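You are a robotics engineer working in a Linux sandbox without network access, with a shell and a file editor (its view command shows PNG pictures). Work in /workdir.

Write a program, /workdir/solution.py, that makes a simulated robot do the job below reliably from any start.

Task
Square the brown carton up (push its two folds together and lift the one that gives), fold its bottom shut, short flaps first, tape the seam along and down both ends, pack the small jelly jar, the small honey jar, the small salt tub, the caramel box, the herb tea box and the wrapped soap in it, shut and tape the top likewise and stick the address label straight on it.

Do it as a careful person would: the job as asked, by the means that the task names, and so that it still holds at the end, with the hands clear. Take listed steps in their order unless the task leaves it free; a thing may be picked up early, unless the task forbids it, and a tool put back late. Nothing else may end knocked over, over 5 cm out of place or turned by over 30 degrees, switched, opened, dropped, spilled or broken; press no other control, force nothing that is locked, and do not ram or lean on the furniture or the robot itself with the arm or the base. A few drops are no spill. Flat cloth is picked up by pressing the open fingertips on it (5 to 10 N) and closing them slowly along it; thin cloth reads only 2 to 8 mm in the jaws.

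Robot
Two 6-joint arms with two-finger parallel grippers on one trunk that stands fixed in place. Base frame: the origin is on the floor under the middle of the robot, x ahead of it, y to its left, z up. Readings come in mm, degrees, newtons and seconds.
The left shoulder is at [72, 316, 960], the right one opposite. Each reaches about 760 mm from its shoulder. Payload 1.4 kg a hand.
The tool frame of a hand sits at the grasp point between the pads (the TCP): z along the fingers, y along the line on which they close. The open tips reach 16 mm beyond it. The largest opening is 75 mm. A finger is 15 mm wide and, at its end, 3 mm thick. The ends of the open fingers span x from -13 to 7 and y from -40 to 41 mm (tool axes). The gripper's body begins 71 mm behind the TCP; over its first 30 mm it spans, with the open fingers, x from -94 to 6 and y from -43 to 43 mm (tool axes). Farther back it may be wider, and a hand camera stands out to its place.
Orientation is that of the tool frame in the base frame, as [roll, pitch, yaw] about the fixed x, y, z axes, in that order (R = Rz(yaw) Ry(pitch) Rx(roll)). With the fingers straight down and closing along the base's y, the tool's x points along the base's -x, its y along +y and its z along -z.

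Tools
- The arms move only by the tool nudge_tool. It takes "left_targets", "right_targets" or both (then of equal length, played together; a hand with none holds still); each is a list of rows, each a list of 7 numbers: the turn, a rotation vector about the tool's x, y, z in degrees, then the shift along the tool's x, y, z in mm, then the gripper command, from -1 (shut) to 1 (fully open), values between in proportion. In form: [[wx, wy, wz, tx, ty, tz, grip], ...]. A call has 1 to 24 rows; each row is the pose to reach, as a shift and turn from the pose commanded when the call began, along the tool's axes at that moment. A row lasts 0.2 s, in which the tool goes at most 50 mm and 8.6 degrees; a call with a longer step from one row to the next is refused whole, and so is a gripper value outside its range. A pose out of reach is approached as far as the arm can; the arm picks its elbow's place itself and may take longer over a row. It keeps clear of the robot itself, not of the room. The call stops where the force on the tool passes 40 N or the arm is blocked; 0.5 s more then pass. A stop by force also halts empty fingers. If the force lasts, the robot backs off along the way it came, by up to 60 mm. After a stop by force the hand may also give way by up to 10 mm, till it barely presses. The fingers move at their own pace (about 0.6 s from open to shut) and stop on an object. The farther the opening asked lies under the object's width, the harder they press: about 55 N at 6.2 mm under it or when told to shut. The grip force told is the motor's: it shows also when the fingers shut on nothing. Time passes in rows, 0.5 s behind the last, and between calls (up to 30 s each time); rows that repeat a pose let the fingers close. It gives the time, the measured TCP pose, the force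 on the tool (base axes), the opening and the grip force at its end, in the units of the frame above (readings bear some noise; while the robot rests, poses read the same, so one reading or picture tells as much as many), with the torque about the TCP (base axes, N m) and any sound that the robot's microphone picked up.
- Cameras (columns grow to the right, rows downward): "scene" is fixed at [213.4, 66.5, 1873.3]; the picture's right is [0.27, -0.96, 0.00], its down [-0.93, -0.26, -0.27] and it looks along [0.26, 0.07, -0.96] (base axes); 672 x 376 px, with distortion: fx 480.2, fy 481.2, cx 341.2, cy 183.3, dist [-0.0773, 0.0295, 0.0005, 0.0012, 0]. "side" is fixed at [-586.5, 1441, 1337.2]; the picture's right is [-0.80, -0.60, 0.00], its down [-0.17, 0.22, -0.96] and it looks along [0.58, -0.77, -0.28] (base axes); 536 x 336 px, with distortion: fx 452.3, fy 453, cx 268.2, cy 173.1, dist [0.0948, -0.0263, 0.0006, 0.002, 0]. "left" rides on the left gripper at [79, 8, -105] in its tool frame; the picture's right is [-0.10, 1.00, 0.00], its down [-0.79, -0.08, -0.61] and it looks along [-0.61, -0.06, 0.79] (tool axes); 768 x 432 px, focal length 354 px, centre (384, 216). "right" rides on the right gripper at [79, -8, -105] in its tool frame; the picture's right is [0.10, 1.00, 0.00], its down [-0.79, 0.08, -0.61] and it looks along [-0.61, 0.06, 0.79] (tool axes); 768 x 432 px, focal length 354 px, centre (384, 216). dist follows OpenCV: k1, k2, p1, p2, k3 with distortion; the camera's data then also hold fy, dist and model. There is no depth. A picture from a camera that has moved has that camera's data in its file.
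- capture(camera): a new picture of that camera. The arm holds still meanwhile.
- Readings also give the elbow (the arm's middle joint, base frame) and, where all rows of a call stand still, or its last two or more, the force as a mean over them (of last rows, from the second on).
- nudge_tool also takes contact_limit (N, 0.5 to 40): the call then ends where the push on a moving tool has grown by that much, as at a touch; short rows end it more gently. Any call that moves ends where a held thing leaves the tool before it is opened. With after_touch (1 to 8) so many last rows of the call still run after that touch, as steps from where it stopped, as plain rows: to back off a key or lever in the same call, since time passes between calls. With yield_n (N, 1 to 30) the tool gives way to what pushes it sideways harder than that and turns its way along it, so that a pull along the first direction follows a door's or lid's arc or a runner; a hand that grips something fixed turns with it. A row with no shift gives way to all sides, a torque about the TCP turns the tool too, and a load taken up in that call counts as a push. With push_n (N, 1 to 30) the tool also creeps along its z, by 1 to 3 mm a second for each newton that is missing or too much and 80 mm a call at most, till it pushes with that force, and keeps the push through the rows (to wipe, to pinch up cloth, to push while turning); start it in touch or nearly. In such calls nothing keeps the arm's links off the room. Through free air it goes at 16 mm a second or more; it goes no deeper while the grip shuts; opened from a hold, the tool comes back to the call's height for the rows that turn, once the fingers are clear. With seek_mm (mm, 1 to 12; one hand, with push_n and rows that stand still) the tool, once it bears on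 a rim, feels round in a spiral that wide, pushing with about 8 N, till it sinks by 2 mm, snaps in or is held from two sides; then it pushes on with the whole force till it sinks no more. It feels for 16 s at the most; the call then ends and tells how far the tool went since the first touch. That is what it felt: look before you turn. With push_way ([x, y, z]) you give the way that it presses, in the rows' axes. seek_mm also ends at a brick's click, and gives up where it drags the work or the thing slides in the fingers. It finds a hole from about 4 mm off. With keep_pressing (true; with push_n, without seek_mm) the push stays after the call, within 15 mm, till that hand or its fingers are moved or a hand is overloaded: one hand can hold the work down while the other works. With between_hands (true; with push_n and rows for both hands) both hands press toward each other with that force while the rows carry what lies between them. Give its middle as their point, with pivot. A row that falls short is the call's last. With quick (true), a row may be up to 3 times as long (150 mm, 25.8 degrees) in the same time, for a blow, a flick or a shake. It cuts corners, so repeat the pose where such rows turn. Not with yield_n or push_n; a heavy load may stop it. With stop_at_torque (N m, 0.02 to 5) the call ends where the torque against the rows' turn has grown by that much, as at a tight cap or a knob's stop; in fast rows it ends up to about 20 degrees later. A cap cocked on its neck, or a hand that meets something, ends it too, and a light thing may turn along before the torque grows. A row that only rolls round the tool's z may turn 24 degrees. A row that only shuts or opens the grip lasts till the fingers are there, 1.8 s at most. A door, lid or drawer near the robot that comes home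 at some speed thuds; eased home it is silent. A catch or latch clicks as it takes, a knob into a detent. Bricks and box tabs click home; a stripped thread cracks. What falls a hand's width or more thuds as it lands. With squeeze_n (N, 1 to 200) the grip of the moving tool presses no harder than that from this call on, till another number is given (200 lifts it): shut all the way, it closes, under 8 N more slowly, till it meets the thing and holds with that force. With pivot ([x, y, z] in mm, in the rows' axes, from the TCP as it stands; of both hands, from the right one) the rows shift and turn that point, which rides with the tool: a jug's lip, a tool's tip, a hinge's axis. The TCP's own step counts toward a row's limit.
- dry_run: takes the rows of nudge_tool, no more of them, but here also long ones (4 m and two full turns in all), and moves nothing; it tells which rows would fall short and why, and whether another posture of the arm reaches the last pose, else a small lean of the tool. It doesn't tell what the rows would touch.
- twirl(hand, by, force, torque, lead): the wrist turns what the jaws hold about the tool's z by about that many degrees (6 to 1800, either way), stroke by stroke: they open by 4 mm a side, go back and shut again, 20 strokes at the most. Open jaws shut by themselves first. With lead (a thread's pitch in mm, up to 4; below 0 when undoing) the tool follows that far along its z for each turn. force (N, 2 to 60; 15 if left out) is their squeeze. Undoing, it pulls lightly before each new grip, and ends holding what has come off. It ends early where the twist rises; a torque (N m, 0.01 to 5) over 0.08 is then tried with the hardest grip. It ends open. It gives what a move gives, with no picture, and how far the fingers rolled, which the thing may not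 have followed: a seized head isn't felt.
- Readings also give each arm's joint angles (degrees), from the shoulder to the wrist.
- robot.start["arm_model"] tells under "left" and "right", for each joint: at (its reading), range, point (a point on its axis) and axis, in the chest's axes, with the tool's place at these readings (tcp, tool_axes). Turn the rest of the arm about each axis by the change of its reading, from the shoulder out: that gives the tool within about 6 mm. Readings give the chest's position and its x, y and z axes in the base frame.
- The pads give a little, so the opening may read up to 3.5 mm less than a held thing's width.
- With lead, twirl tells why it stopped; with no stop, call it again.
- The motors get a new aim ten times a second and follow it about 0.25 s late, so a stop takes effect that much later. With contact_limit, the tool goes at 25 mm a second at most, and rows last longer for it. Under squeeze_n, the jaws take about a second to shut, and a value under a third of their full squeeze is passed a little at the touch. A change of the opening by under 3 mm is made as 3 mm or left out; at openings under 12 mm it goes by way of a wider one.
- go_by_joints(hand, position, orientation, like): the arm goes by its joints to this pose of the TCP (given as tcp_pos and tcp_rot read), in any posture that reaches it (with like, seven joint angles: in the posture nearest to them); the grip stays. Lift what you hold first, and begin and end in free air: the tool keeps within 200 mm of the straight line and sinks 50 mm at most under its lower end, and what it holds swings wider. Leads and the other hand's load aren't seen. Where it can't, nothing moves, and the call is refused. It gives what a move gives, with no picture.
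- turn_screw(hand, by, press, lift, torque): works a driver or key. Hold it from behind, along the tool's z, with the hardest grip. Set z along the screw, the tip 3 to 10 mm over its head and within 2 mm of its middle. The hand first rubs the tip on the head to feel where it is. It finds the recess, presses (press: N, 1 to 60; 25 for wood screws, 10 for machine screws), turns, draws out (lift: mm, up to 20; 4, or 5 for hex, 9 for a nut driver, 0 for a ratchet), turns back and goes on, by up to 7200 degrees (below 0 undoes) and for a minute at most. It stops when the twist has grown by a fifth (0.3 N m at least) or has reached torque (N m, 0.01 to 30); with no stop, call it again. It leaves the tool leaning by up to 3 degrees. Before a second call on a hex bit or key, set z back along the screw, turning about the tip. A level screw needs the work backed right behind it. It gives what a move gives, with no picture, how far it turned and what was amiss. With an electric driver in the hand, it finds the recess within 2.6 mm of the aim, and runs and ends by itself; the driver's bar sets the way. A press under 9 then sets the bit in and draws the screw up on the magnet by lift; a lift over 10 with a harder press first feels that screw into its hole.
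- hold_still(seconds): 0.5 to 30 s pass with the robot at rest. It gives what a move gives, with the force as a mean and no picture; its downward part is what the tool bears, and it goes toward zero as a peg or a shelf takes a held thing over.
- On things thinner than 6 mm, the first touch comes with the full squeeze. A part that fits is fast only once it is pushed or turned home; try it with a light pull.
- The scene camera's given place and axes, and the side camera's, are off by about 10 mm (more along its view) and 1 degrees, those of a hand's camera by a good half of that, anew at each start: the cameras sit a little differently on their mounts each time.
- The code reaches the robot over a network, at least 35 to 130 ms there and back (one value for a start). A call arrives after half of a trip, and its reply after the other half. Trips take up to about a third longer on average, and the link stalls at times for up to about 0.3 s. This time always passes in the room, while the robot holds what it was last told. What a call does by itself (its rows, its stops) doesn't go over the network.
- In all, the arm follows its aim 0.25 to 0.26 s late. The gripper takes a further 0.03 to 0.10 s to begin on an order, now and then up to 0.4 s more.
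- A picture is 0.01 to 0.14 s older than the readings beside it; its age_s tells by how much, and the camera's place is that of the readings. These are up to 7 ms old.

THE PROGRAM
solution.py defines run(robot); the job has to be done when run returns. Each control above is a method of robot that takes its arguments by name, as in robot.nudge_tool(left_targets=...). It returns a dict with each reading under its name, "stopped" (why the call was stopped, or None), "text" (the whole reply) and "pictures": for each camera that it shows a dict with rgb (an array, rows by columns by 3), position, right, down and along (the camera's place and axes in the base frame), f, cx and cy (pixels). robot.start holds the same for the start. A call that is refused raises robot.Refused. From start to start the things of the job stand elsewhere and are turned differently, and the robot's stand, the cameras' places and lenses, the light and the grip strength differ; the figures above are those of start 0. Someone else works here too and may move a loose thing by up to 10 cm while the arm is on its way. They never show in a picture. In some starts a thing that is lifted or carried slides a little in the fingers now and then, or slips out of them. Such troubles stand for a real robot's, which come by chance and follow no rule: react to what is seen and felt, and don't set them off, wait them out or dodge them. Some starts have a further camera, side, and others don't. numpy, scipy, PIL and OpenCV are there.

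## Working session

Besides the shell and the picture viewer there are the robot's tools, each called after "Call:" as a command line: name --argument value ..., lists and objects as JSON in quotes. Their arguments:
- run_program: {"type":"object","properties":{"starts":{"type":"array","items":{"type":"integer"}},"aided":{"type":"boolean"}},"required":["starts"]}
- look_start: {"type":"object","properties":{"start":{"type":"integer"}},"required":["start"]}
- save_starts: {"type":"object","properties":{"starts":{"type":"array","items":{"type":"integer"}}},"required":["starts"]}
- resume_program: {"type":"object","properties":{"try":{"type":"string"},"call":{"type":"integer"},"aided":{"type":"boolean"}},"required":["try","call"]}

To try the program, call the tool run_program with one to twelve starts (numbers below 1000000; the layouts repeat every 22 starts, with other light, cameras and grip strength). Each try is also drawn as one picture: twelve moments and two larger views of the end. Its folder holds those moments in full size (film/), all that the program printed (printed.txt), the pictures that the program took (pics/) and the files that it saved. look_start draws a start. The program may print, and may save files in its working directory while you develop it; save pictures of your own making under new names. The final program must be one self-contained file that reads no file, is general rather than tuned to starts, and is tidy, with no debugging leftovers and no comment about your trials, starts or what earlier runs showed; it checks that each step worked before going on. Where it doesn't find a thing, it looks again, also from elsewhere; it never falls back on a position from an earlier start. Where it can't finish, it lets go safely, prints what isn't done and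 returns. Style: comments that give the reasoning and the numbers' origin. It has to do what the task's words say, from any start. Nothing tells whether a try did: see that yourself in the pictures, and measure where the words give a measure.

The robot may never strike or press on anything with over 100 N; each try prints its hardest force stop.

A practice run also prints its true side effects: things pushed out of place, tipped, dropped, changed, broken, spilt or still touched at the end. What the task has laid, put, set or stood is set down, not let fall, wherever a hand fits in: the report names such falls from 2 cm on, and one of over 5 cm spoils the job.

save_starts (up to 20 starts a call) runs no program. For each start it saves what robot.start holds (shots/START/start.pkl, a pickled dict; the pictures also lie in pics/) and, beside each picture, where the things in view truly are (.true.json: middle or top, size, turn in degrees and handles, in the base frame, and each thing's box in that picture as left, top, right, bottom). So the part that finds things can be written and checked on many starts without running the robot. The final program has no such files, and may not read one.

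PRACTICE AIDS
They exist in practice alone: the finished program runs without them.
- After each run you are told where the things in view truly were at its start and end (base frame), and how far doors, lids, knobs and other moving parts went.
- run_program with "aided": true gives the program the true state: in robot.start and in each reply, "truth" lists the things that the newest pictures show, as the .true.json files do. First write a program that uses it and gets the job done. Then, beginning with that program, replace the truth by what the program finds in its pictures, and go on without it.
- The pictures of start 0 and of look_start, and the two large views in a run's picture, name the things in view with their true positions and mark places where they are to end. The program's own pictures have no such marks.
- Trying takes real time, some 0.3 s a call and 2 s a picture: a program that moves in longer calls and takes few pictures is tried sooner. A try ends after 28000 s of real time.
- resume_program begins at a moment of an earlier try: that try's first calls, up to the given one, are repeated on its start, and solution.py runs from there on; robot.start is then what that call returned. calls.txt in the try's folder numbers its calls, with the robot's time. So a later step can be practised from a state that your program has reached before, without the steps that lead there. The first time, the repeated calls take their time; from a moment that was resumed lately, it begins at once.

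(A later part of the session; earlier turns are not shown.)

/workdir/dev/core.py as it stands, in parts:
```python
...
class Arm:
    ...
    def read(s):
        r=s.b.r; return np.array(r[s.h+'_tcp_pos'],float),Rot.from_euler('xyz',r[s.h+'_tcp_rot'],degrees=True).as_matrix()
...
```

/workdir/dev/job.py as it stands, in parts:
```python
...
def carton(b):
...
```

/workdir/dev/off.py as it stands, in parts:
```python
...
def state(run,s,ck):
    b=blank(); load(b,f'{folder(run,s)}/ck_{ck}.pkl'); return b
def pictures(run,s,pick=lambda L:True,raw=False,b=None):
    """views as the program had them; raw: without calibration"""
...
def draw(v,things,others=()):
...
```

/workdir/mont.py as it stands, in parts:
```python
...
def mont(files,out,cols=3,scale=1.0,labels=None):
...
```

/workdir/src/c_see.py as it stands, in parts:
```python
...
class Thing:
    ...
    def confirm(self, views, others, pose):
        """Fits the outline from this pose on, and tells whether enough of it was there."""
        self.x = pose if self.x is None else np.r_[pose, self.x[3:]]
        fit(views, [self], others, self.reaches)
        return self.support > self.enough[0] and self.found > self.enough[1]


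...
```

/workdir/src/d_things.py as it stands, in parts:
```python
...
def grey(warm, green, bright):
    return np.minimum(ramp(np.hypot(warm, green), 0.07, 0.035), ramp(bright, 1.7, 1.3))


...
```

Call:
resume_program --try "060_start1" --call 125 --aided true

```text
start 1: the program ran to its end; ended at 227 s after 27 calls; force stops 0; side effects: parcel left bottom is still touched; picture: runs/061_start1/film.png
truly, at the start (base frame, mm): brown carton middle [539.0, -40.0, 722.0], turned -100.0 degrees; small jelly jar middle [438.0, 242.0, 751.0], turned -137.0 degrees; brown carton inside top [495.0, -32.0, 798.0], turned -100.0 degrees; small honey jar middle [545.0, 364.0, 751.0], turned -42.0 degrees; small salt tub middle [525.0, 496.0, 750.0], turned 70.0 degrees; caramel box middle [377.0, -52.0, 750.0], turned -107.0 degrees; herb tea box middle [419.0, -373.0, 752.0], turned -89.0 degrees; wrapped soap middle [419.0, -461.0, 737.0], turned -116.0 degrees; address label middle [659.0, 353.0, 795.0], turned -99.0 degrees; brown carton back bottom flap middle [427.0, -173.0, 731.0], turned to 0.0 degrees (shut 90.0, open 0.0); brown carton right bottom flap middle [425.0, -208.0, 724.0], turned to -0.0 degrees (shut 90.0, open 0.0); brown carton front bottom flap middle [452.0, -25.0, 722.0], turned to 0.0 degrees (shut 90.0, open 0.0); brown carton left bottom flap middle [461.0, 9.0, 728.0], turned to 0.0 degrees (shut 90.0, open 0.0); brown carton back wall middle [514.0, -188.0, 731.0], turned to 178.0 degrees (shut 90.0, open 0.0); brown carton left wall middle [545.0, -5.0, 728.0], turned to 2.0 degrees (shut 90.0, open 0.0); brown carton back top flap middle [602.0, -203.0, 731.0], turned to 0.0 degrees (shut 90.0, open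 0.0)
truly, at the end (base frame, mm): brown carton middle [534.0, 21.0, 846.0], turned -6.0 degrees; small jelly jar middle [439.0, 286.0, 751.0], turned -137.0 degrees; brown carton inside top [542.0, 97.0, 891.0], turned -6.0 degrees; small honey jar middle [545.0, 364.0, 751.0], turned -42.0 degrees; small salt tub middle [525.0, 496.0, 750.0], turned 70.0 degrees; caramel box middle [525.0, -397.0, 750.0], turned -106.0 degrees; herb tea box middle [419.0, -373.0, 752.0], turned -89.0 degrees; wrapped soap middle [419.0, -461.0, 737.0], turned -116.0 degrees; address label middle [659.0, 353.0, 795.0], turned -99.0 degrees; brown carton left wall middle [455.0, 103.0, 846.0], turned to 71.0 degrees (shut 90.0, open 0.0); brown carton left bottom flap middle [456.0, 103.0, 931.0], turned to 1.3 degrees (shut 90.0, open 0.0); brown carton front bottom flap middle [534.0, 22.0, 935.0], turned to 1.1 degrees (shut 90.0, open 0.0); brown carton left top flap middle [455.0, 103.0, 762.0], turned to 0.3 degrees (shut 90.0, open 0.0); brown carton front top flap middle [534.0, 21.0, 758.0], turned to -0.5 degrees (shut 90.0, open 0.0); brown carton back wall middle [598.0, 160.0, 846.0], turned to 109.0 degrees (shut 90.0, open 0.0); brown carton back bottom flap middle [598.0, 160.0, 935.0], turned to 1.4 degrees (shut 90.0, open 0.0)
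truly, parts that move: brown carton back bottom flap turns from 90 (shut) to 0 (open) degrees: 0 at the start, -1.4 to 1.4 on the way, 1.4 at the end; brown carton right bottom flap turns from 90 (shut) to 0 (open) degrees: -0 at the start, -0.2 to -0 on the way, -0.2 at the end; brown carton front bottom flap turns from 90 (shut) to 0 (open) degrees: 0 at the start, 0 to 2.1 on the way, 1.1 at the end; brown carton left bottom flap turns from 90 (shut) to 0 (open) degrees: 0 at the start, -4.7 to 1.6 on the way, 1.3 at the end; brown carton back wall turns from 90 (shut) to 0 (open) degrees: 178 at the start, 83.1 to 178 on the way, 109 at the end; brown carton left wall turns from 90 (shut) to 0 (open) degrees: 2 at the start, 2 to 96.9 on the way, 71 at the end; brown carton back top flap turns from 90 (shut) to 0 (open) degrees: 0 at the start, 0 to 0 on the way, 0 at the end; brown carton right wall turns from 90 (shut) to 0 (open) degrees: 92.5 at the start, 39.4 to 92.7 on the way, 62.2 at the end
FAILED fold Failed('the long flap is not in the fingers')
```

```bash
cd /workdir && cat runs/061_start1/log.txt | cut -c1-220
```

```text
restored /workdir/runs/060_start1/ck_fold.key
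CKPT fold call 125 t 193
#126 t196 go<fold_far | r [ 598  -99 1015] e[0 0 2] f[ 1.   0.3 -0.8] g0
#130 t199 go<look_for | r [ 306 -234  989] e[ 0 -1  2] f[ 0.4  0.6 -1.6] g75
    saw carton [474. -24. -29.  93.   3.  -1.   5.   4.] moved inf sup 0.90/174 sc 0.55 cpu 1.5 err None  c [436, -100, 847] yaw -30.0 tilt 90; cin [474, -33, 891] yaw -30.0 tilt None; bb=-1 fb=0 lb=-0 rb=-0 lt=0 bw=87 l
#133 t203 fold_far<fold | r [597 -94 959] e[-1 -1  1] f[ 1.   0.2 -0.9] g75
#134 t206 fold_far<fold | r [504 -66 868] e[-15 -12 -24] f[-0.3 -0.2 -1.7] g75 | l [348 -20 957] e[-2  2  0] f[ 0.6 -0.2  0.7] g3
      TRUE  c [439, 3, 846] yaw 24.0 tilt 90; cin [408, 73, 891] yaw 24.0 tilt None; fb=1 lb=1 rb=-0 ft=-1 lt=0 lw=39 rw=39
      TRUE  c [439, 3, 846] yaw 24.0 tilt 90; cin [408, 73, 891] yaw 24.0 tilt None; fb=1 lb=1 rb=-0 ft=-1 lt=0 lw=39 rw=39
#137 t208 fold_far<fold | r [585 -86 907] e[-1  1  0] f[ 0.6  0.3 -1.1] g75 | l [348 -20 957] e[-2  1  0] f[0.8 0.  0.9] g3
#138 t209 fold_near<fold | l [349 -21 957] e[-1  1  0] f[0.7 0.1 0.9] g38
#139 t210 lift<fold_near | l [ 352  -22 1003] e[ 2  0 -4] f[0.  1.4 1.8] g38
#140 t214 fold_near<fold | l [384  85 991] e[-1  0 -3] f[0.2 0.4 1.2] g75
#141 t215 fold_near<fold | l [389  83 954] e[-2  1  5] f[ 1.  -0.5 -3.1] g74 | r [585 -84 886] e[0 2 3] f[ 1.6  0.6 -3.7] g75
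#142 t216 fold_near<fold | l [455  52 953] e[13 -6 13] f[ 1.6 -1.  -3.6] g75 | r [557 -90 850] e[-28  -3 -31] f[-0.2  1.  -1.9] g75
      TRUE  c [503, -20, 846] yaw 25.0 tilt 90; cin [471, 50, 891] yaw 25.0 tilt None; bb=1 fb=0 lb=2 ft=-0 lt=0 bw=146 lw=34
#144 t218 fold_near<fold | l [407  84 850] e[-29  23 -38] f[ 0.3 -0.   0.3] g75 | r [574 -90 859] e[-11  -3 -22] f[-0.8 -0.4  2. ] g75
      TRUE  c [528, -10, 846] yaw 12.0 tilt 90; cin [512, 66, 891] yaw 12.0 tilt None; bb=1 fb=0 lb=2 ft=-0 lt=0 bw=119 lw=61
#146 t221 fold_near<fold | r [490 -66 848] e[-27 -11 -38] f[ 0.1  0.3 -0.8] g75
      TRUE  c [523, 17, 846] yaw -3.0 tilt 90; cin [527, 93, 891] yaw -3.0 tilt None; bb=1 fb=2 lb=2 ft=-0 lt=0 bw=117 lw=63
      TRUE  c [523, 17, 846] yaw -3.0 tilt 90; cin [527, 93, 891] yaw -3.0 tilt None; bb=1 fb=2 lb=2 ft=-0 lt=0 bw=117 lw=63
#149 t224 twist_left<fold | l [429  84 858] e[-14   7 -34] f[-0.2 -0.4  1.6] g0
      TRUE  c [526, 17, 846] yaw -2.0 tilt 90; cin [529, 94, 891] yaw -2.0 tilt None; bb=1 fb=1 lb=1 ft=-0 lt=0 bw=116 lw=64
#151 t226 lift<twist_left | r [517 -53 973] e[-2  2 -5] f[-1.9 -1.1  3. ] g75
#152 t227 twist_left<fold | l [421  92 854] e[-22  13 -36] f[-0.9  0.   0.7] g0
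FAILED fold the long flap is not in the fingers
```

```bash
cd /workdir && cat dev/off.py && sed -n 1,260p src/c_see.py
```

```text
"""offline harness"""
import glob,pickle,sys,os,time,json
exec('\n'.join(open(f).read() for f in sorted(glob.glob('/workdir/src/*.py'))+['/workdir/dev/hooks.py']))
sys.path.insert(0,'/workdir'); from mont import mont
class Fake: pass
def blank():
    r=Fake(); r.start=pickle.load(open('/workdir/shots/17/start.pkl','rb')); return Bot(r)
def folder(run,s): return f'/workdir/runs/{int(run):03d}_start{s}'
def state(run,s,ck):
    b=blank(); load(b,f'{folder(run,s)}/ck_{ck}.pkl'); return b
def pictures(run,s,pick=lambda L:True,raw=False,b=None):
    """views as the program had them; raw: without calibration"""
    d=folder(run,s); b=b or blank(); views=[]; T={}
    Ls=pickle.load(open(d+'/pics.pkl','rb')); files=sorted(glob.glob(d+'/pics/*.png'))[-len(Ls):]
    for L,file in zip(Ls,files):
        assert L['cam'] in file
        if not pick(L): continue
        b.reading=L['r']
        for a in b.arms:
            a.__dict__.update({k:v for k,v in L['arms'][a.name].items() if k!='error'})
            if not raw: a.error[:]=L['arms'][a.name]['error']; a.recalibrate()
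        if not raw: b.scene_error[:]=L['scene_error']
        v=View(dict(L['pic'],rgb=cv2.imread(file)[:,:,::-1].copy()),b,getattr(b,L['cam'],None)); v.L=L; views.append(v)
        T.update({t['name']:t for t in L['r'].get('truth',[])})
    return b,views,T
def draw(v,things,others=()):
    im=np.clip(v.rgb*120,0,255).astype(np.uint8)[:,:,::-1].copy(); im[v.hidden>0]=im[v.hidden>0]//2+V(60,0,0).astype(np.uint8)
    for t in things:
        if t.x is None: continue
        rows,h=outline(v,t,others)
        if len(rows):
            o,d=find_edges(v.map(t.colour),h,rows,3)
            for r,o,d in zip(rows,o,d): cv2.circle(im,tuple(np.rint(r[3:5]).astype(int).tolist()),1,(0,255,0) if d>.2 and abs(o)<2 else (0,0,255),-1)
    return im[::-1,::-1].copy() if v.arm else im
class Sim:
    """ideal stand-in: arms go where told; for catching bugs and clearances"""
    def __init__(s,b): s.b=b; s.t=0
    def reading(s):
        r=dict(s.b.reading); r.update(clock=s.t,stopped=None,text='')
        for a in s.b.arms:
            p,R,_=forward(a.side,a.goal); r[a.name+'_tcp_pos']=p; r[a.name+'_tcp_rot']=Rotation.from_matrix(R).as_euler('xyz',degrees=True)
            g=(a.grip+1)*37.5; r[a.name+'_finger_gap']=g if g>1 else s.width(a)
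        return r
    def width(s,a):
        p,R=a.aim
        if a.held is not None and len(a.held)==1: return s.w
        if a.side==1 and (a.held is not None or norm(s.b.gun.p-p)<70): return 23
        for t in s.b.items:
            if norm(t.p+Z*45-p)<35: s.w=width_in(t,R)-1; return s.w
        return 3 if DEV.get('flap',1) else 0
    def nudge_tool(s,**k): s.t+=.5+.2*len(k.get('left_targets') or k['right_targets']); return s.reading()
    def hold_still(s,seconds): s.t+=seconds; return s.reading()
def dry(b,*fs,verbose=0):
    global follow,st,gt,LOG
    b.robot=Sim(b); b.reading=b.robot.reading(); st=gt=lambda *a:None
    def follow(bot,t,*c):
        if isinstance(t,Sheet) and DEV.get('dragged'): t.x=bot.flat_place.copy()
        return 0
    out=[]; mins={}
    def play(self,plans,**kw):
        n=max(map(len,plans.values())); Q={a:np.array([r[0] for r in pl+pl[-1:]*(n-len(pl))]) for a,pl in plans.items()}
        for a,pl in plans.items():
            q=Q[a]; M=np.minimum(q-Q_LO,Q_HI-q); M[:,2]=np.minimum(M[:,2],q[:,2]-FORE_BEND-20); m=M.min(); j=M.min(0).argmin()+1
            mid,rad=a.balls(q,(pl[-1][1]+1)*37.5); o=self.other(a); om,orad=o.balls(Q.get(o,o.goal[None]))
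            D={'table':mid[...,2]-TABLE,'mount':block_distance(mid,self.room[0]),'fence':block_distance(mid,self.room[1]),'arm':(norm(mid[:,:,None]-om[:,None])-orad).min(-1)}
            for t in self.things:
                if t is self.carton and not DEV.get('carton') or t is self.gun and norm(t.p-a.aim[0])<190 or isinstance(t,Item) and norm(t.p-a.aim[0])<170 and abs(a.aim[1][2,1])<.05 and (a.grip>-1 or a.held is not None): continue
                D[t.name[:5]]=distance(mid,t.blocks())
            c=(99,'')
            for k,d in D.items():
                d=d-rad; d[:,FINGER_ENDS]=99
                if k=='table' and a.held is not None: d[:,HAND_BALLS:HAND_BALLS+len(a.held)]=99
                c=min(c,(d.min(),f'{k}{d.min(0).argmin()}'))
            who=_who(); k=who.split('<')[-1] if who.startswith(('go<','lift<')) else who.split('<')[0]; k=k+a.name[0].upper()
            e=mins.get(k,((99,0),(99,''))); mins[k]=min(e[0],(m,j)),min(e[1],c)
            if who.startswith('drag') and len(pl)>15: DEV['dragged']=1
        return _p(self,plans,**kw)
    Bot.play=play; LOG=print if verbose else (lambda *a:None); DEV['dragged']=0
    try:
        for f in fs: f(b)
    except Failed as e: print('FAILED',e)
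    print(f't{b.robot.t:.0f}',' '.join(f'{k}:'+f'J{j}={m:.0f} '*int(m<4)+f'{w}={c:.0f}'*int(c<3) for k,((m,j),(c,w)) in mins.items() if m<4 or c<3))
# =====================================================================================
# Seeing. Things are unions of convex parts, and their outlines are fitted to colour edges.
# The same fit, with the arms' errors set free, calibrates the arms and the cameras.
# =====================================================================================
FULL = 190  # colour classes are kept as bytes, with room for a third more than a full match


class View:
    """One picture, scaled so that the grey table reads (1, 1, 1), and its camera's place."""

    def __init__(self, picture, bot, arm=None):
        self.K = np.array([[picture['f'], 0, picture['cx']],
                           [0, picture.get('fy', picture['f']), picture['cy']], [0, 0, 1.0]])
        raw = np.asarray(picture['rgb'], np.uint8)
        if picture.get('dist') is not None:
            raw = cv2.undistort(raw, self.K, np.asarray(picture['dist'], float))
        self.raw, self.arm, self.maps = raw, arm, {}
        u, _, vt = np.linalg.svd(np.c_[picture['right'], picture['down'], picture['along']])
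        self.told = np.asarray(picture['position'], float), u @ vt
        self.postures = [(a, a.joints(), a.gap) for a in bot.arms]
        if arm:
            q = arm.joints()
            self.q, self.gap, self.torque = q - PLAY * arm.lag / STICTION, arm.gap, arm.torque(q, arm.push)
            p, R, _ = forward(arm.side, q)
            self.mount = R.T @ (self.told[0] - p), R.T @ self.told[1]
        self.error = arm.error if arm else bot.scene_error
        self.place()
        self.grey = self.table_grey()

    @property
    def rgb(self):
        return cv2.GaussianBlur(self.raw.astype(np.float32), (0, 0), 0.7) / self.grey

    def pose(self, error):
        if not self.arm:
            return self.told[0] + error[:3], rv(error[3:]) @ self.told[1]
        p, R, _ = forward(self.arm.side, self.q + error[OFFSET] + error[FLEX] * self.torque)
        T, shift = self.arm.foot(error)
        return T @ (p + R @ (self.mount[0] + error[CAM_SHIFT])) + shift, T @ R @ rv(error[CAM_TURN]) @ self.mount[1]

    def place(self):
        """Takes up the present calibration, and marks what the robot itself hides."""
        self.eye, self.axes = self.pose(self.error)
        self.hidden = np.where(self.raw.max(-1) == 0, 1, 0).astype(np.uint8)
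        for arm, q, gap in self.postures:
            middles, radii = arm.balls(q, gap)
            skip = HAND_BALLS if arm is self.arm else 0
            for pixel, depth, r in zip(*self.project(middles[skip:]), radii[skip:]):
                if depth > 1.5 * r and abs(pixel).max() < 3000:
                    cv2.circle(self.hidden, tuple(map(int, pixel)), int(self.K[0, 0] * (r + 10) / depth), 1, -1)
        if self.arm:
            g = self.gap / 2
            finger = [(7, g - 2, 19), (7, g + 5, 19), (-12, g - 2, 17), (-26, g - 2, -20), (-92, g - 2, -50),
                      (8, g + 32, -50), (8, g + 32, -72), (8, g - 2, -72)]
            slides = [(x, y, z) for x in (8, -94) for y in (-g - 30, g + 30) for z in (-60, -72)]
            for part in (V(*finger), V(*finger) * V(1, -1, 1), V(*slides)):
                Q = (part - self.mount[0] - self.error[CAM_SHIFT]) @ self.mount[1] @ self.K.T
                fill(self.hidden, Q[:, :2] / Q[:, 2:])

    def project(self, points):
        Q = (points - self.eye) @ self.axes @ self.K.T
        return Q[..., :2] / np.maximum(Q[..., 2:], 1), Q[..., 2]

    def ray(self, pixels):
        return np.c_[pixels, np.ones(len(pixels))] @ np.linalg.inv(self.K).T @ self.axes.T

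    def sample(self, image, points):
        """The picture's values at these points, and which of the points are in sight."""
        pixels, depth = self.project(points)
        height, width = self.hidden.shape
        u, v = np.rint(np.clip(pixels, -1, 2000)).astype(int).T
        u, v = u.T, v.T
        seen = (depth > 30) & (u >= 0) & (v >= 0) & (u < width) & (v < height)
        u, v = u * seen, v * seen
        return image[v, u], seen & (self.hidden[v, u] == 0)

    def table_grey(self):
        x, y = np.meshgrid(np.arange(330, 760, 8.0), np.arange(-540, 640, 8.0))
        rgb, seen = self.sample(self.raw, np.c_[x.ravel(), y.ravel(), np.full(x.size, TABLE)])
        rgb = (rgb[seen] if seen.sum() > 150 else self.raw[::8, ::8].reshape(-1, 3)) + 1.0
        dull = rgb[(np.ptp(rgb, axis=1) < 0.22 * rgb.max(1)) & (rgb.max(1) > 50)]
        return np.median(dull if len(dull) > 30 else rgb, 0).astype(np.float32)

    def map(self, colour):
        """How well each pixel fits a colour class, from 0 to FULL."""
        if colour not in self.maps:
            r, g, b = np.moveaxis(self.rgb, -1, 0)
            total = r + g + b + 0.3  # the constant keeps the grain of dark pixels out
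            self.maps[colour] = (FULL * colour((r - b) / total, (2 * g - r - b) / total, total / 3.3)).astype(np.uint8)
        return self.maps[colour]


def sightings(views, colour, points):
    """The sum of a colour class over the views that show each point, and their number."""
    samples = [view.sample(view.map(colour), points) for view in views]
    return sum(value * seen / FULL for value, seen in samples), sum(seen for _, seen in samples)


def fill(image, pixels):
    hull = cv2.convexHull(np.clip(pixels * 4, -30000, 30000).astype(np.int32))
    cv2.fillConvexPoly(image, hull, 1, shift=2)


def ramp(x, zero, one):
    return np.clip((x - zero) / (one - zero), 0, 1)


class Thing:
    """Something to be seen: x holds its pose, `spread` how far a fit may expect to move each entry."""
    spread = V(25, 25, 15)
    reaches, enough = (12, 8, 5, 3), (0.45, 15)  # for a fit: the search widths, and the least support and points
    yaws, turns = (0,), (0,)  # the headings that a search tries, and those that the fits after it add

    def __init__(self, name, colour, x=None):
        self.name, self.colour, self.x = name, colour, x
        self.support = 0.0  # the share of its visible outline that the last fit found
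        self.found = 0  # the number of outline points that it found

    @property
    def p(self):
        return V(self.x[0], self.x[1], TABLE)

    def parts(self, x):
        raise NotImplementedError

    def bulk(self):
        """The parts that can hide other things."""
        return self.parts(self.x)

    def confirm(self, views, others, pose):
        """Fits the outline from this pose on, and tells whether enough of it was there."""
        self.x = pose if self.x is None else np.r_[pose, self.x[3:]]
        fit(views, [self], others, self.reaches)
        return self.support > self.enough[0] and self.found > self.enough[1]


def outline(view, thing, others):
    """Points every 5 px on the thing's outline: the corners they lie between, pixels, normals."""
    shape = view.hidden.shape
    own, hidden = np.zeros(shape, np.uint8), view.hidden.copy()
    for other in others:
        if other is not thing and other.x is not None:
            for part in other.bulk():
                pixels, depth = view.project(part)
                if depth.min() > 20:
                    fill(hidden, pixels + 3 * unit(pixels - pixels.mean(0)))
    rows, first = [], 0
    for part in thing.parts(thing.x):
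        pixels, depth = view.project(part)
        if depth.min() > 20:
            fill(own, pixels)
            hull = cv2.convexHull(pixels.astype(np.float32), returnPoints=False)[:, 0]
            for i, j in zip(hull, np.roll(hull, -1)):
                edge = pixels[j] - pixels[i]
                count = min(int(norm(edge) / 5 + 0.6), 200)
                if count:
                    t = (np.arange(count) + 0.5) / count
                    normal = unit(V(edge[1], -edge[0]))
                    # Even steps in the picture are uneven along the edge itself.
                    rows.append(np.c_[np.full((count, 2), (first + i, first + j)),
                                      t * depth[i] / (t * depth[i] + (1 - t) * depth[j]),
                                      pixels[i] + t[:, None] * edge, np.tile(normal, (count, 1))])
        first += len(part)
    rows = np.concatenate(rows) if rows else np.zeros((0, 7))
    rows = rows[(rows[:, 3:5] > 6).all(1) & (rows[:, 3:5] < V(*shape[::-1]) - 7).all(1)]
    u, v = np.rint(rows[:, 3:5] + 2.5 * rows[:, 5:]).astype(int).T
    return rows[(own[v, u] == 0) & (hidden[v, u] == 0)], hidden


def find_edges(image, hidden, rows, reach):
    """For each outline point, how far out along its normal the colour steps down, and how much."""
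    half = max(2.0, reach / 3)
    steps = np.arange(-reach - half, reach + half + 0.01, half / 4)
    grid = (rows[:, None, 3:5] + rows[:, None, 5:] * steps[:, None]).astype(np.float32)
    values = cv2.remap(image, grid[..., 0], grid[..., 1], cv2.INTER_LINEAR)
    blind = cv2.remap(hidden, grid[..., 0], grid[..., 1], cv2.INTER_NEAREST, borderValue=1)
    window = np.lib.stride_tricks.sliding_window_view
    drop = window(values, 9, 1) @ V(1, 1, 1, 1, 0, -1, -1, -1, -1) / (4 * FULL) * (window(blind, 9, 1).max(-1) == 0)
    steps = steps[4:-4]
    k = (drop * (1 - 0.3 * abs(steps) / reach)).argmax(1)
    i, inner = np.arange(len(k)), k.clip(1, len(steps) - 2)
    a, b, c = drop[i, inner - 1], drop[i, inner], drop[i, inner + 1]
    offset = steps[inner] + half / 4 * np.clip(0.5 * (a - c) / np.minimum(a - 2 * b + c, -1e-6), -1, 1)
    return offset, b * (k == inner)


SCENE_SPREAD = V(8, 8, 15, 0.8, 0.8, 0.8)  # the scene camera is told to about 10 mm and 1 degree
SHAKE = V(1, 1, 1, 0.15, 0.15, 0.15)  # what calibration leaves of one picture's own error


def fit(views, things, others=(), reaches=(12, 8, 5, 3, 3), calibrate=False, spread=None):
    """Gauss-Newton fit of the things' poses, with the edges searched ever nearer (px)."""
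    cameras = {v.arm: v.error for v in views} if calibrate else {}
    errors = list(cameras.values())
    shakes = [np.zeros(6) for _ in views]
    for t in things:
        t.x = np.array(t.x, float)
    unknown = errors + [t.x for t in things] + shakes
    sigma = np.concatenate([arm.spread if arm else SCENE_SPREAD for arm in cameras]
                           + [t.spread if spread is None else spread for t in things] + [SHAKE] * len(views))
    first = dict(zip(map(id, unknown), np.cumsum([0] + [len(u) for u in unknown])))
    prior = np.concatenate([arm.usual if arm else np.zeros(6) for arm in cameras] + unknown[len(errors):])

    def columns(u):
        return slice(first[id(u)], first[id(u)] + len(u))

    for reach in reaches:
        H, g = np.diag(sigma ** -2.0), (prior - np.concatenate(unknown)) / sigma ** 2
        points = [np.concatenate(t.parts(t.x)) for t in things]
        slopes = [np.stack([(np.concatenate(t.parts(t.x + 0.1 * d)) - P) / 0.1 for d in np.eye(len(t.x))], -1)
                  for t, P in zip(things, points)]
        counts = np.zeros((len(things), 2))
        for view, shake in zip(views, shakes):
            eye, axes = view.pose(view.error)
            view.eye, view.axes = eye + shake[:3], rv(shake[3:]) @ axes
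            if calibrate:
                moved = [view.pose(view.error + 0.01 * d) for d in np.eye(len(view.error))]
                sway = np.array([np.r_[e - eye, rotvec(a @ axes.T)] for e, a in moved]).T / 0.01
            for thing, P, dP, count in zip(things, points, slopes, counts):
                rows, hidden = outline(view, thing, others)
                if len(rows) < 3:
                    continue
                zoom = view.K[0, 0] / norm(thing.p - view.eye)  # px per mm
                offset, drop = find_edges(view.map(thing.colour), hidden, rows, max(3, reach * min(1, 1.5 * zoom)))
                i, j, t = rows[:, 0].astype(int), rows[:, 1].astype(int), rows[:, 2:3]
                sight = P[i] * (1 - t) + P[j] * t - view.eye
                n = rows[:, 5:]
                pull = np.c_[n, -(n * rows[:, 3:5]).sum(1)] @ view.K @ view.axes.T / (sight @ view.axes[:, 2:])
                J = np.zeros((len(rows), len(prior)))
                J[:, columns(thing.x)] = np.einsum('ni,nik->nk', pull, dP[i] * (1 - t[..., None]) + dP[j] * t[..., None])
                J[:, columns(shake)] = -np.c_[pull, np.radians(np.cross(sight, pull))]
                if calibrate:
                    J[:, columns(view.error)] = J[:, columns(shake)] @ sway
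                scale = max(1.0, reach / 3)
                weight = ramp(drop, 0.15, 0.45) / (scale ** 2 + offset ** 2)
                H += J.T @ (J * weight[:, None])
                g += J.T @ (weight * offset)
                count += ((drop > 0.2) & (abs(offset) < 2)).sum(), len(rows)
        step = np.linalg.solve(H, g)
        for u in unknown:
            u += step[columns(u)]
    for arm in filter(None, cameras):
        arm.recalibrate()
    for view in views:
        view.eye, view.axes = view.pose(view.error)
    doubt = np.sqrt(np.diag(np.linalg.inv(H)))
    for thing, (found, tried) in zip(things, counts):
        thing.found, thing.support, thing.doubt = int(found), found / max(tried, 1), doubt[columns(thing.x)]


def search(views, probes, xs, ys, yaws, taken=()):
    """Scores poses on a grid by probes: groups of (points in the thing's axes, colour, wanted 1 or 0).

    Each group gives the mean agreement over all sightings of its points; the worst group counts most.
    """
    poses = np.stack(np.meshgrid(xs, ys, yaws, indexing='ij'), -1).reshape(-1, 3).astype(float)
    score = np.ones(len(poses))
    for box in taken:
        score *= block_distance(poses * LEVEL + Z * box[0][2], box) > 12
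    alive = np.nonzero(score)[0]
```

```bash
cd /workdir && sed -n 150,310p src/d_things.py
```

```text
    def probes(self):
        inside = grid(np.linspace(-165, 165, 6), np.linspace(-108, 108, 4), [10])
        outside = np.r_[grid((-205, 205), (-90, 0, 90), [5]), grid(np.linspace(-150, 150, 4), (-147, 147), [5])]
        return [(inside, card, 1), (outside, card, 0)]


def ring(radius, z, count=8):
    return toward(np.arange(count) * 360 / count) * radius + Z * z


def local(x, points):
    """Points given in a thing's own axes (heights over the table), in the base frame."""
    return V(x[0], x[1], TABLE) + np.asarray(points, float) @ rot(Z, x[2]).T


# Length, width and height, whether it is round, the colour of its top and that of its sides.
GOODS = {'herb tea box': (V(50, 50, 64), False, leaf, leaf), 'jelly jar': (V(52, 52, 62), True, gold, red),
         'salt tub': (V(50, 50, 60), True, brown, blue), 'caramel box': (V(52, 40, 60), False, vivid, orange),
         'honey jar': (V(52, 52, 62), True, gold, amber), 'soap': (V(54, 42, 34), False, white, None)}


class Item(Thing):
    def __init__(self, name):
        self.size, self.round, self.top, self.side = GOODS[name]
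        super().__init__(name, vivid if self.side else white)
        self.weight = 1.5 if self.round else 0.7
        self.turns = (0,) if self.round else range(0, 90 if self.size[0] == self.size[1] else 180, 30)

    def solid(self, x):
        length, width, height = self.size
        if self.round:
            return local(x, np.r_[ring(width / 2, 0, 20), ring(width / 2, height - 12, 20), ring(24, height, 20)])
        return local(x, grid((-length / 2, length / 2), (-width / 2, width / 2), (0, height)))

    def parts(self, x):
        # The soap's sides are as grey as the table: only its top stands out.
        return [self.solid(x) if self.side else self.solid(x)[1::2]]

    def bulk(self):
        return [self.solid(self.x)]

    def blocks(self):
        return [block(self.p + Z * self.size[2] / 2, self.size / 2, rot(Z, self.x[2]))]

    def probes(self):
        height = self.size[2]
        return [(ring(13, height, 6), self.top, 1), (ring(50, height), self.top, 0), (ring(60, 0), grey, 1)] \
            + [(ring(20, 12), self.side, 1)] * bool(self.side)


class Gun(Thing):
    """x: the middle of the handle and the heading from there toward the roller. It lies on its side."""
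    AXIS = 29.0  # the height of its middle plane
    yaws = np.arange(0, 360, 8)

    def __init__(self, x=None):
        super().__init__('tape gun', vivid, x)

    def parts(self, x):
        handle = np.r_[grid((-55, 69), (-12, 12), (17, 43)), grid((-55, 69), (-8, 8), (13, 47))]
        return [local(x, handle), local(x, np.r_[ring(53.5, 4, 24), ring(53.5, 55, 24)] + V(132, 25, 0))]

    def bulk(self):
        return self.parts(self.x) + [local(self.x, grid((190, 247), (-46, 0), (4, 54)))]

    def blocks(self):
        return [block(local(self.x, middle), half, rot(Z, self.x[2])) for middle, half in
                (((10, 0, 29), (66, 12, 17)), ((133, 20, 29), (54, 59, 29)), ((215, -23, 29), (33, 24, 29)))]

    def probes(self):
        return [(grid((-45, 0, 45), [0], [38]), red, 1), (ring(22, 54, 6) + V(133, 25, 0), red, 1),
                (np.r_[grid((-45, 0, 45), (-30, 30), [38]), ring(47, 54) + V(133, 25, 0)], red, 0)]


class Label(Thing):
    """x: the label's middle on its feeder, and the heading from its free end to its far end."""
    HEIGHT = 75.0
    yaws = np.arange(-60, 61, 8)

    def __init__(self):
        super().__init__('label', white)

    def parts(self, x):
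        return [local(x, grid((-57, 57), (-38, 38), [self.HEIGHT]))]

    def bulk(self):
        return [corners(b) for b in self.blocks()]

    def blocks(self):
        return [block(local(self.x, (26, 0, 37.5)), (59, 60, 37.5), rot(Z, self.x[2])),
                block(local(self.x, (-40, 0, 74)), (17, 38, 1), rot(Z, self.x[2]))]

    def probes(self):
        return [(grid((-50, -15, 15, 50), (-30, 30), [self.HEIGHT]), white, 1),
                (np.r_[grid((-5, 30, 65), (-49, 49), [self.HEIGHT]), grid([70], (-25, 0, 25), [self.HEIGHT])], dark, 1)]


class Board(Thing):
    """The card of instructions, 410 x 300, which leans back by 30 degrees. x: its foot's middle and facing."""
    yaws = np.arange(-16, 17, 4)
    LEAN = rot(Y, 30)

    def __init__(self):
        super().__init__('instruction board', brown)

    def face(self, points):
        return V(*[(0, -u, w) for u, w in points]) @ self.LEAN.T + Z * 8

    def parts(self, x):
        return [local(x, self.face([(u, w) for u in (-205, 205) for w in (0, 300)]))]

    def blocks(self):
        return [block(local(self.x, self.face([(0, 150)])[0] + X * 40), (40, 205, 150), rot(Z, self.x[2]) @ self.LEAN)]

    def probes(self):
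        drawn = [(u + d, w) for u, w in ((-152, 213), (-52, 222), (48, 226), (148, 228), (-150, 128), (-52, 138),
                                         (48, 120), (-100, 32), (100, 62)) for d in (-15, 15)]
        blank = [(u, w) for u in (-105, 0, 100) for w in (130, 225)] + [(u, w) for u in (-150, -50, 50, 150)
                                                                        for w in (90, 178)] + [(0, 50), (150, 135)]
        return [(self.face(drawn), brown, 1), (self.face(blank), brown, 0)]

    def bulk(self):
        return []

    def confirm(self, views, others, pose):
        self.x = pose
        return self.score > 0.3


def locate(views, thing, others, near=None, within=130):
    """Searches the table, or the part round `near`, and fits the best match. Tells whether it is convincing."""
    step = 10
    xs, ys = (np.arange(230, 960, step), np.arange(-650, 800, step)) if near is None else \
        (np.arange(c - within, c + within + 1, step) for c in near[:2])
    poses, score = search(views, thing.probes(), xs, ys, thing.yaws,
                          [b for o in others if o is not thing and o.x is not None for b in o.blocks()])
    before = thing.x
    for _ in range(3):
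        pose, thing.score = poses[score.argmax()], score.max()
        if thing.score < 0.015:
            break
        trials = []
        for turn in thing.turns:
            thing.x = before
            trials.append((thing.confirm(views, others, pose + Z * turn), thing.support, thing.found, thing.x))
        good, thing.support, thing.found, thing.x = max(trials, key=lambda trial: trial[:2])
        if good:
            return True
        score = score * (norm((poses - pose) * LEVEL) > 40)
    thing.x = before
    return False


def find_fence(views):
    """The y at which the grey table ends on the right. A fence may stand right there."""
    ys = np.arange(-440, -800, -10.0)
    points = grid(np.arange(430, 800, 20), ys, [TABLE]).reshape(-1, len(ys), 3)
    total, count = (a.sum(0) for a in sightings(views, grey, points))
    share = total / (count + 1)
    return ys[np.cumsum(share - 0.45).argmax()]
```

```bash
cd /workdir && export OMP_NUM_THREADS=1 OPENBLAS_NUM_THREADS=1 && cat > /tmp/t5.py <<'E'
exec(open('/workdir/dev/off.py').read())
ims=[]
for run in (60,61):
    b=state(60,1,'fold'); x0=b.carton.x.copy(); print(x0)
    b,views,T=pictures(run,1,lambda L:126<L['n']<=128,b=b)
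    c=b.carton
    ims+=[draw(v,[c],b.things) for v in views]
    print(c.confirm(views,b.things,x0[:3]),c.x,c.support,c.found,c.doubt)
    ims+=[draw(v,[c],b.things) for v in views]
mont(ims,'/workdir/v/a.png',4,.62,['']*8)
E
python3 /tmp/t5.py
```

```text
[470.  -30.  -29.   92.    1.9   0.1   0.1  -0.9]
True [467.2 -30.6 -30.1  92.3  -1.7   0.1  -1.    0.4] 0.8169934640522876 125 [1.4 2.1 0.5 0.5 0.2 2.7 1.2 5.2]
[470.  -30.  -29.   92.    1.9   0.1   0.1  -0.9]
False [467.9 -34.3 -35.1  97.8   1.6  -0.9   0.7   2.6] 0.27941176470588236 38 [1.8 2.8 1.4 1.4 0.6 4.9 1.8 3.8]
```

View /workdir/v/a.png

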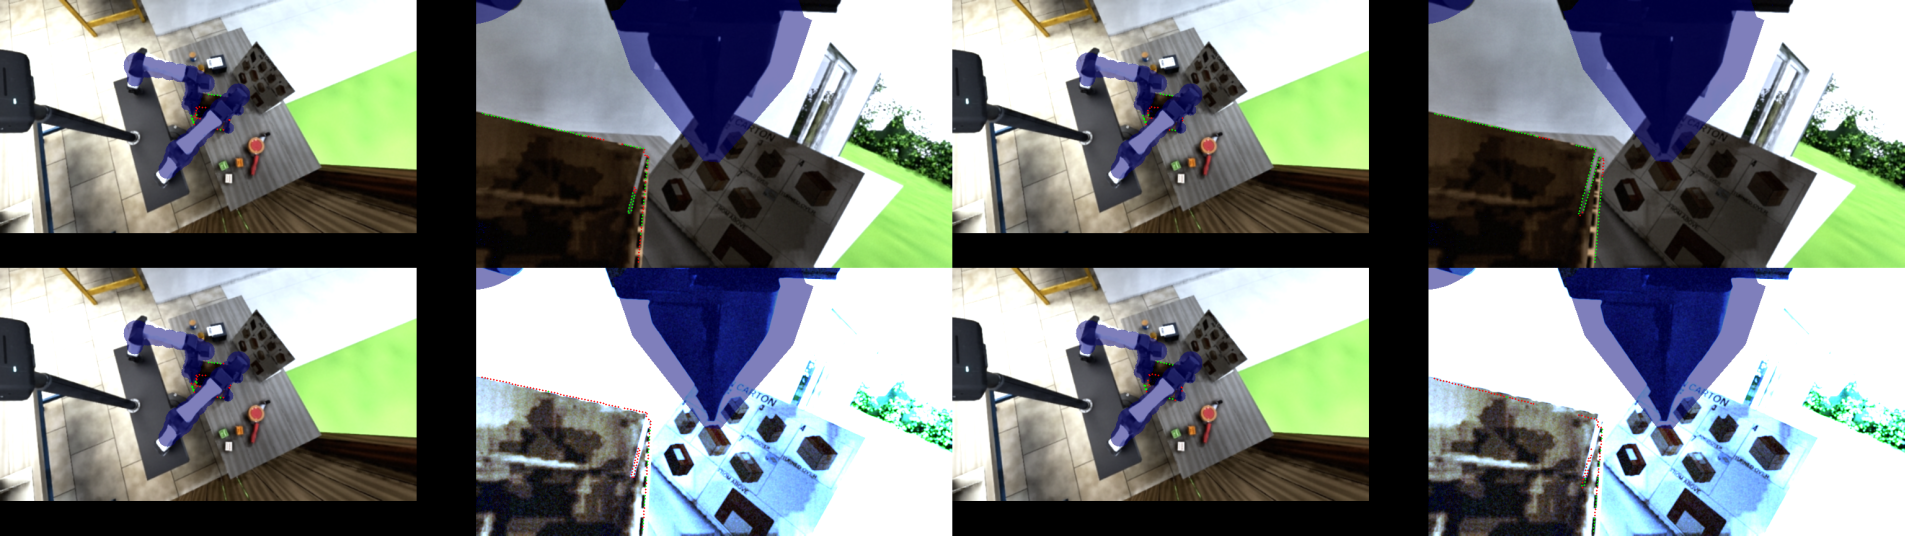

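```bash
cd /workdir && export OMP_NUM_THREADS=1 OPENBLAS_NUM_THREADS=1 && cat > /tmp/t5.py <<'E'
exec(open('/workdir/dev/off.py').read())
for s in (1,8):
    b,views,T=pictures(59,s)
    for cam in('left','right','scene'):
        print(s,cam,' '.join(f"{v.grey.mean():.0f}/{v.grey[0]/v.grey[1]:.2f}/{v.grey[2]/v.grey[1]:.2f}/m{v.raw.mean():.0f}" for v in views if v.L['cam']==cam))
for run in(60,61):
    b,views,T=pictures(run,1)
    print(run,' '.join(f"{v.L['cam'][0]}{v.grey.mean():.0f}/{v.grey[0]/v.grey[1]:.2f}/{v.grey[2]/v.grey[1]:.2f}/m{v.raw.mean():.0f}" for v in views if v.arm))
E
python3 /tmp/t5.py
```

```text
1 left 94/1.06/0.94/m78 97/1.05/0.94/m101 100/1.05/0.96/m110 83/1.07/0.94/m52 89/1.06/0.94/m52 83/1.06/0.95/m87 84/1.06/0.94/m71 84/1.06/0.95/m70 71/1.06/0.94/m62 98/1.07/0.94/m85 84/1.06/0.95/m59 84/1.06/0.95/m54 68/1.06/0.94/m58 83/1.05/0.95/m54 79/1.06/0.95/m66 71/1.09/0.94/m49 66/1.08/0.94/m72
1 right 105/1.04/0.96/m78 91/1.06/0.97/m71 86/1.06/0.98/m71 102/1.05/0.97/m98 95/1.05/0.97/m83 126/1.05/0.97/m116 116/1.05/0.96/m91 103/1.04/0.98/m84 108/1.06/0.97/m90 99/1.05/0.97/m74 126/1.06/0.95/m100 110/1.05/0.96/m101 102/1.05/0.96/m82 94/1.04/0.98/m90 90/1.04/0.97/m82 99/1.04/0.97/m92 98/1.05/0.97/m91 99/1.05/0.98/m88
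1 scene 95/1.06/0.97/m128 100/1.07/0.97/m128 97/1.06/0.97/m130 98/1.06/0.97/m128 90/1.07/0.97/m130 89/1.07/0.97/m130 88/1.06/0.97/m130 90/1.08/0.98/m130 91/1.07/0.97/m130 92/1.07/0.96/m130 93/1.07/0.97/m130 95/1.06/0.96/m130 95/1.07/0.97/m130 90/1.08/0.97/m130 91/1.07/0.97/m130 95/1.07/0.97/m128 95/1.07/0.97/m129 95/1.08/0.98/m129 94/1.06/0.96/m129
8 left 105/0.99/0.97/m87 107/0.98/0.98/m99 114/0.98/0.98/m102 83/0.99/0.96/m56 80/0.99/0.96/m54 101/0.99/0.97/m93 97/0.98/0.97/m79 84/0.99/0.96/m70 79/1.00/0.95/m65 103/0.99/0.97/m89 89/0.99/0.97/m65 98/0.99/0.97/m86 88/0.99/0.97/m63 81/0.99/0.98/m71 86/0.99/0.97/m61 90/0.98/0.97/m77 77/0.99/0.96/m53 94/0.99/0.96/m82
8 right 111/0.95/1.00/m83 97/0.96/0.99/m76 91/0.96/1.00/m76 117/0.94/1.00/m105 95/0.96/1.00/m86 140/0.95/1.01/m116 115/0.96/0.99/m96 105/0.94/1.01/m84 103/0.95/0.99/m82 117/0.95/1.00/m89 100/0.95/1.00/m78 102/0.95/1.00/m87 104/0.95/1.00/m99 104/0.95/1.01/m94 115/0.96/1.00/m108 122/0.95/1.00/m89 108/0.95/1.00/m100 89/0.96/0.99/m85 103/0.96/1.00/m101 98/0.96/1.00/m96
8 scene 91/0.99/0.93/m93 94/0.99/0.93/m92 91/0.99/0.94/m96 95/0.99/0.94/m92 93/0.99/0.93/m96 95/0.99/0.93/m92 91/0.98/0.94/m96 91/0.99/0.94/m96 90/0.99/0.93/m96 89/1.00/0.93/m96 89/0.99/0.93/m96 89/0.99/0.93/m96 88/0.99/0.92/m96 90/1.00/0.93/m96 90/0.99/0.93/m96 88/0.99/0.92/m97 85/0.99/0.92/m94 92/1.00/0.93/m91 92/0.99/0.93/m93
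60 l71/1.07/0.94/m66 r97/1.04/0.97/m92 r87/1.03/0.97/m89
61 r15/1.64/0.50/m75 l86/1.07/0.94/m54 r90/1.06/0.98/m80
```

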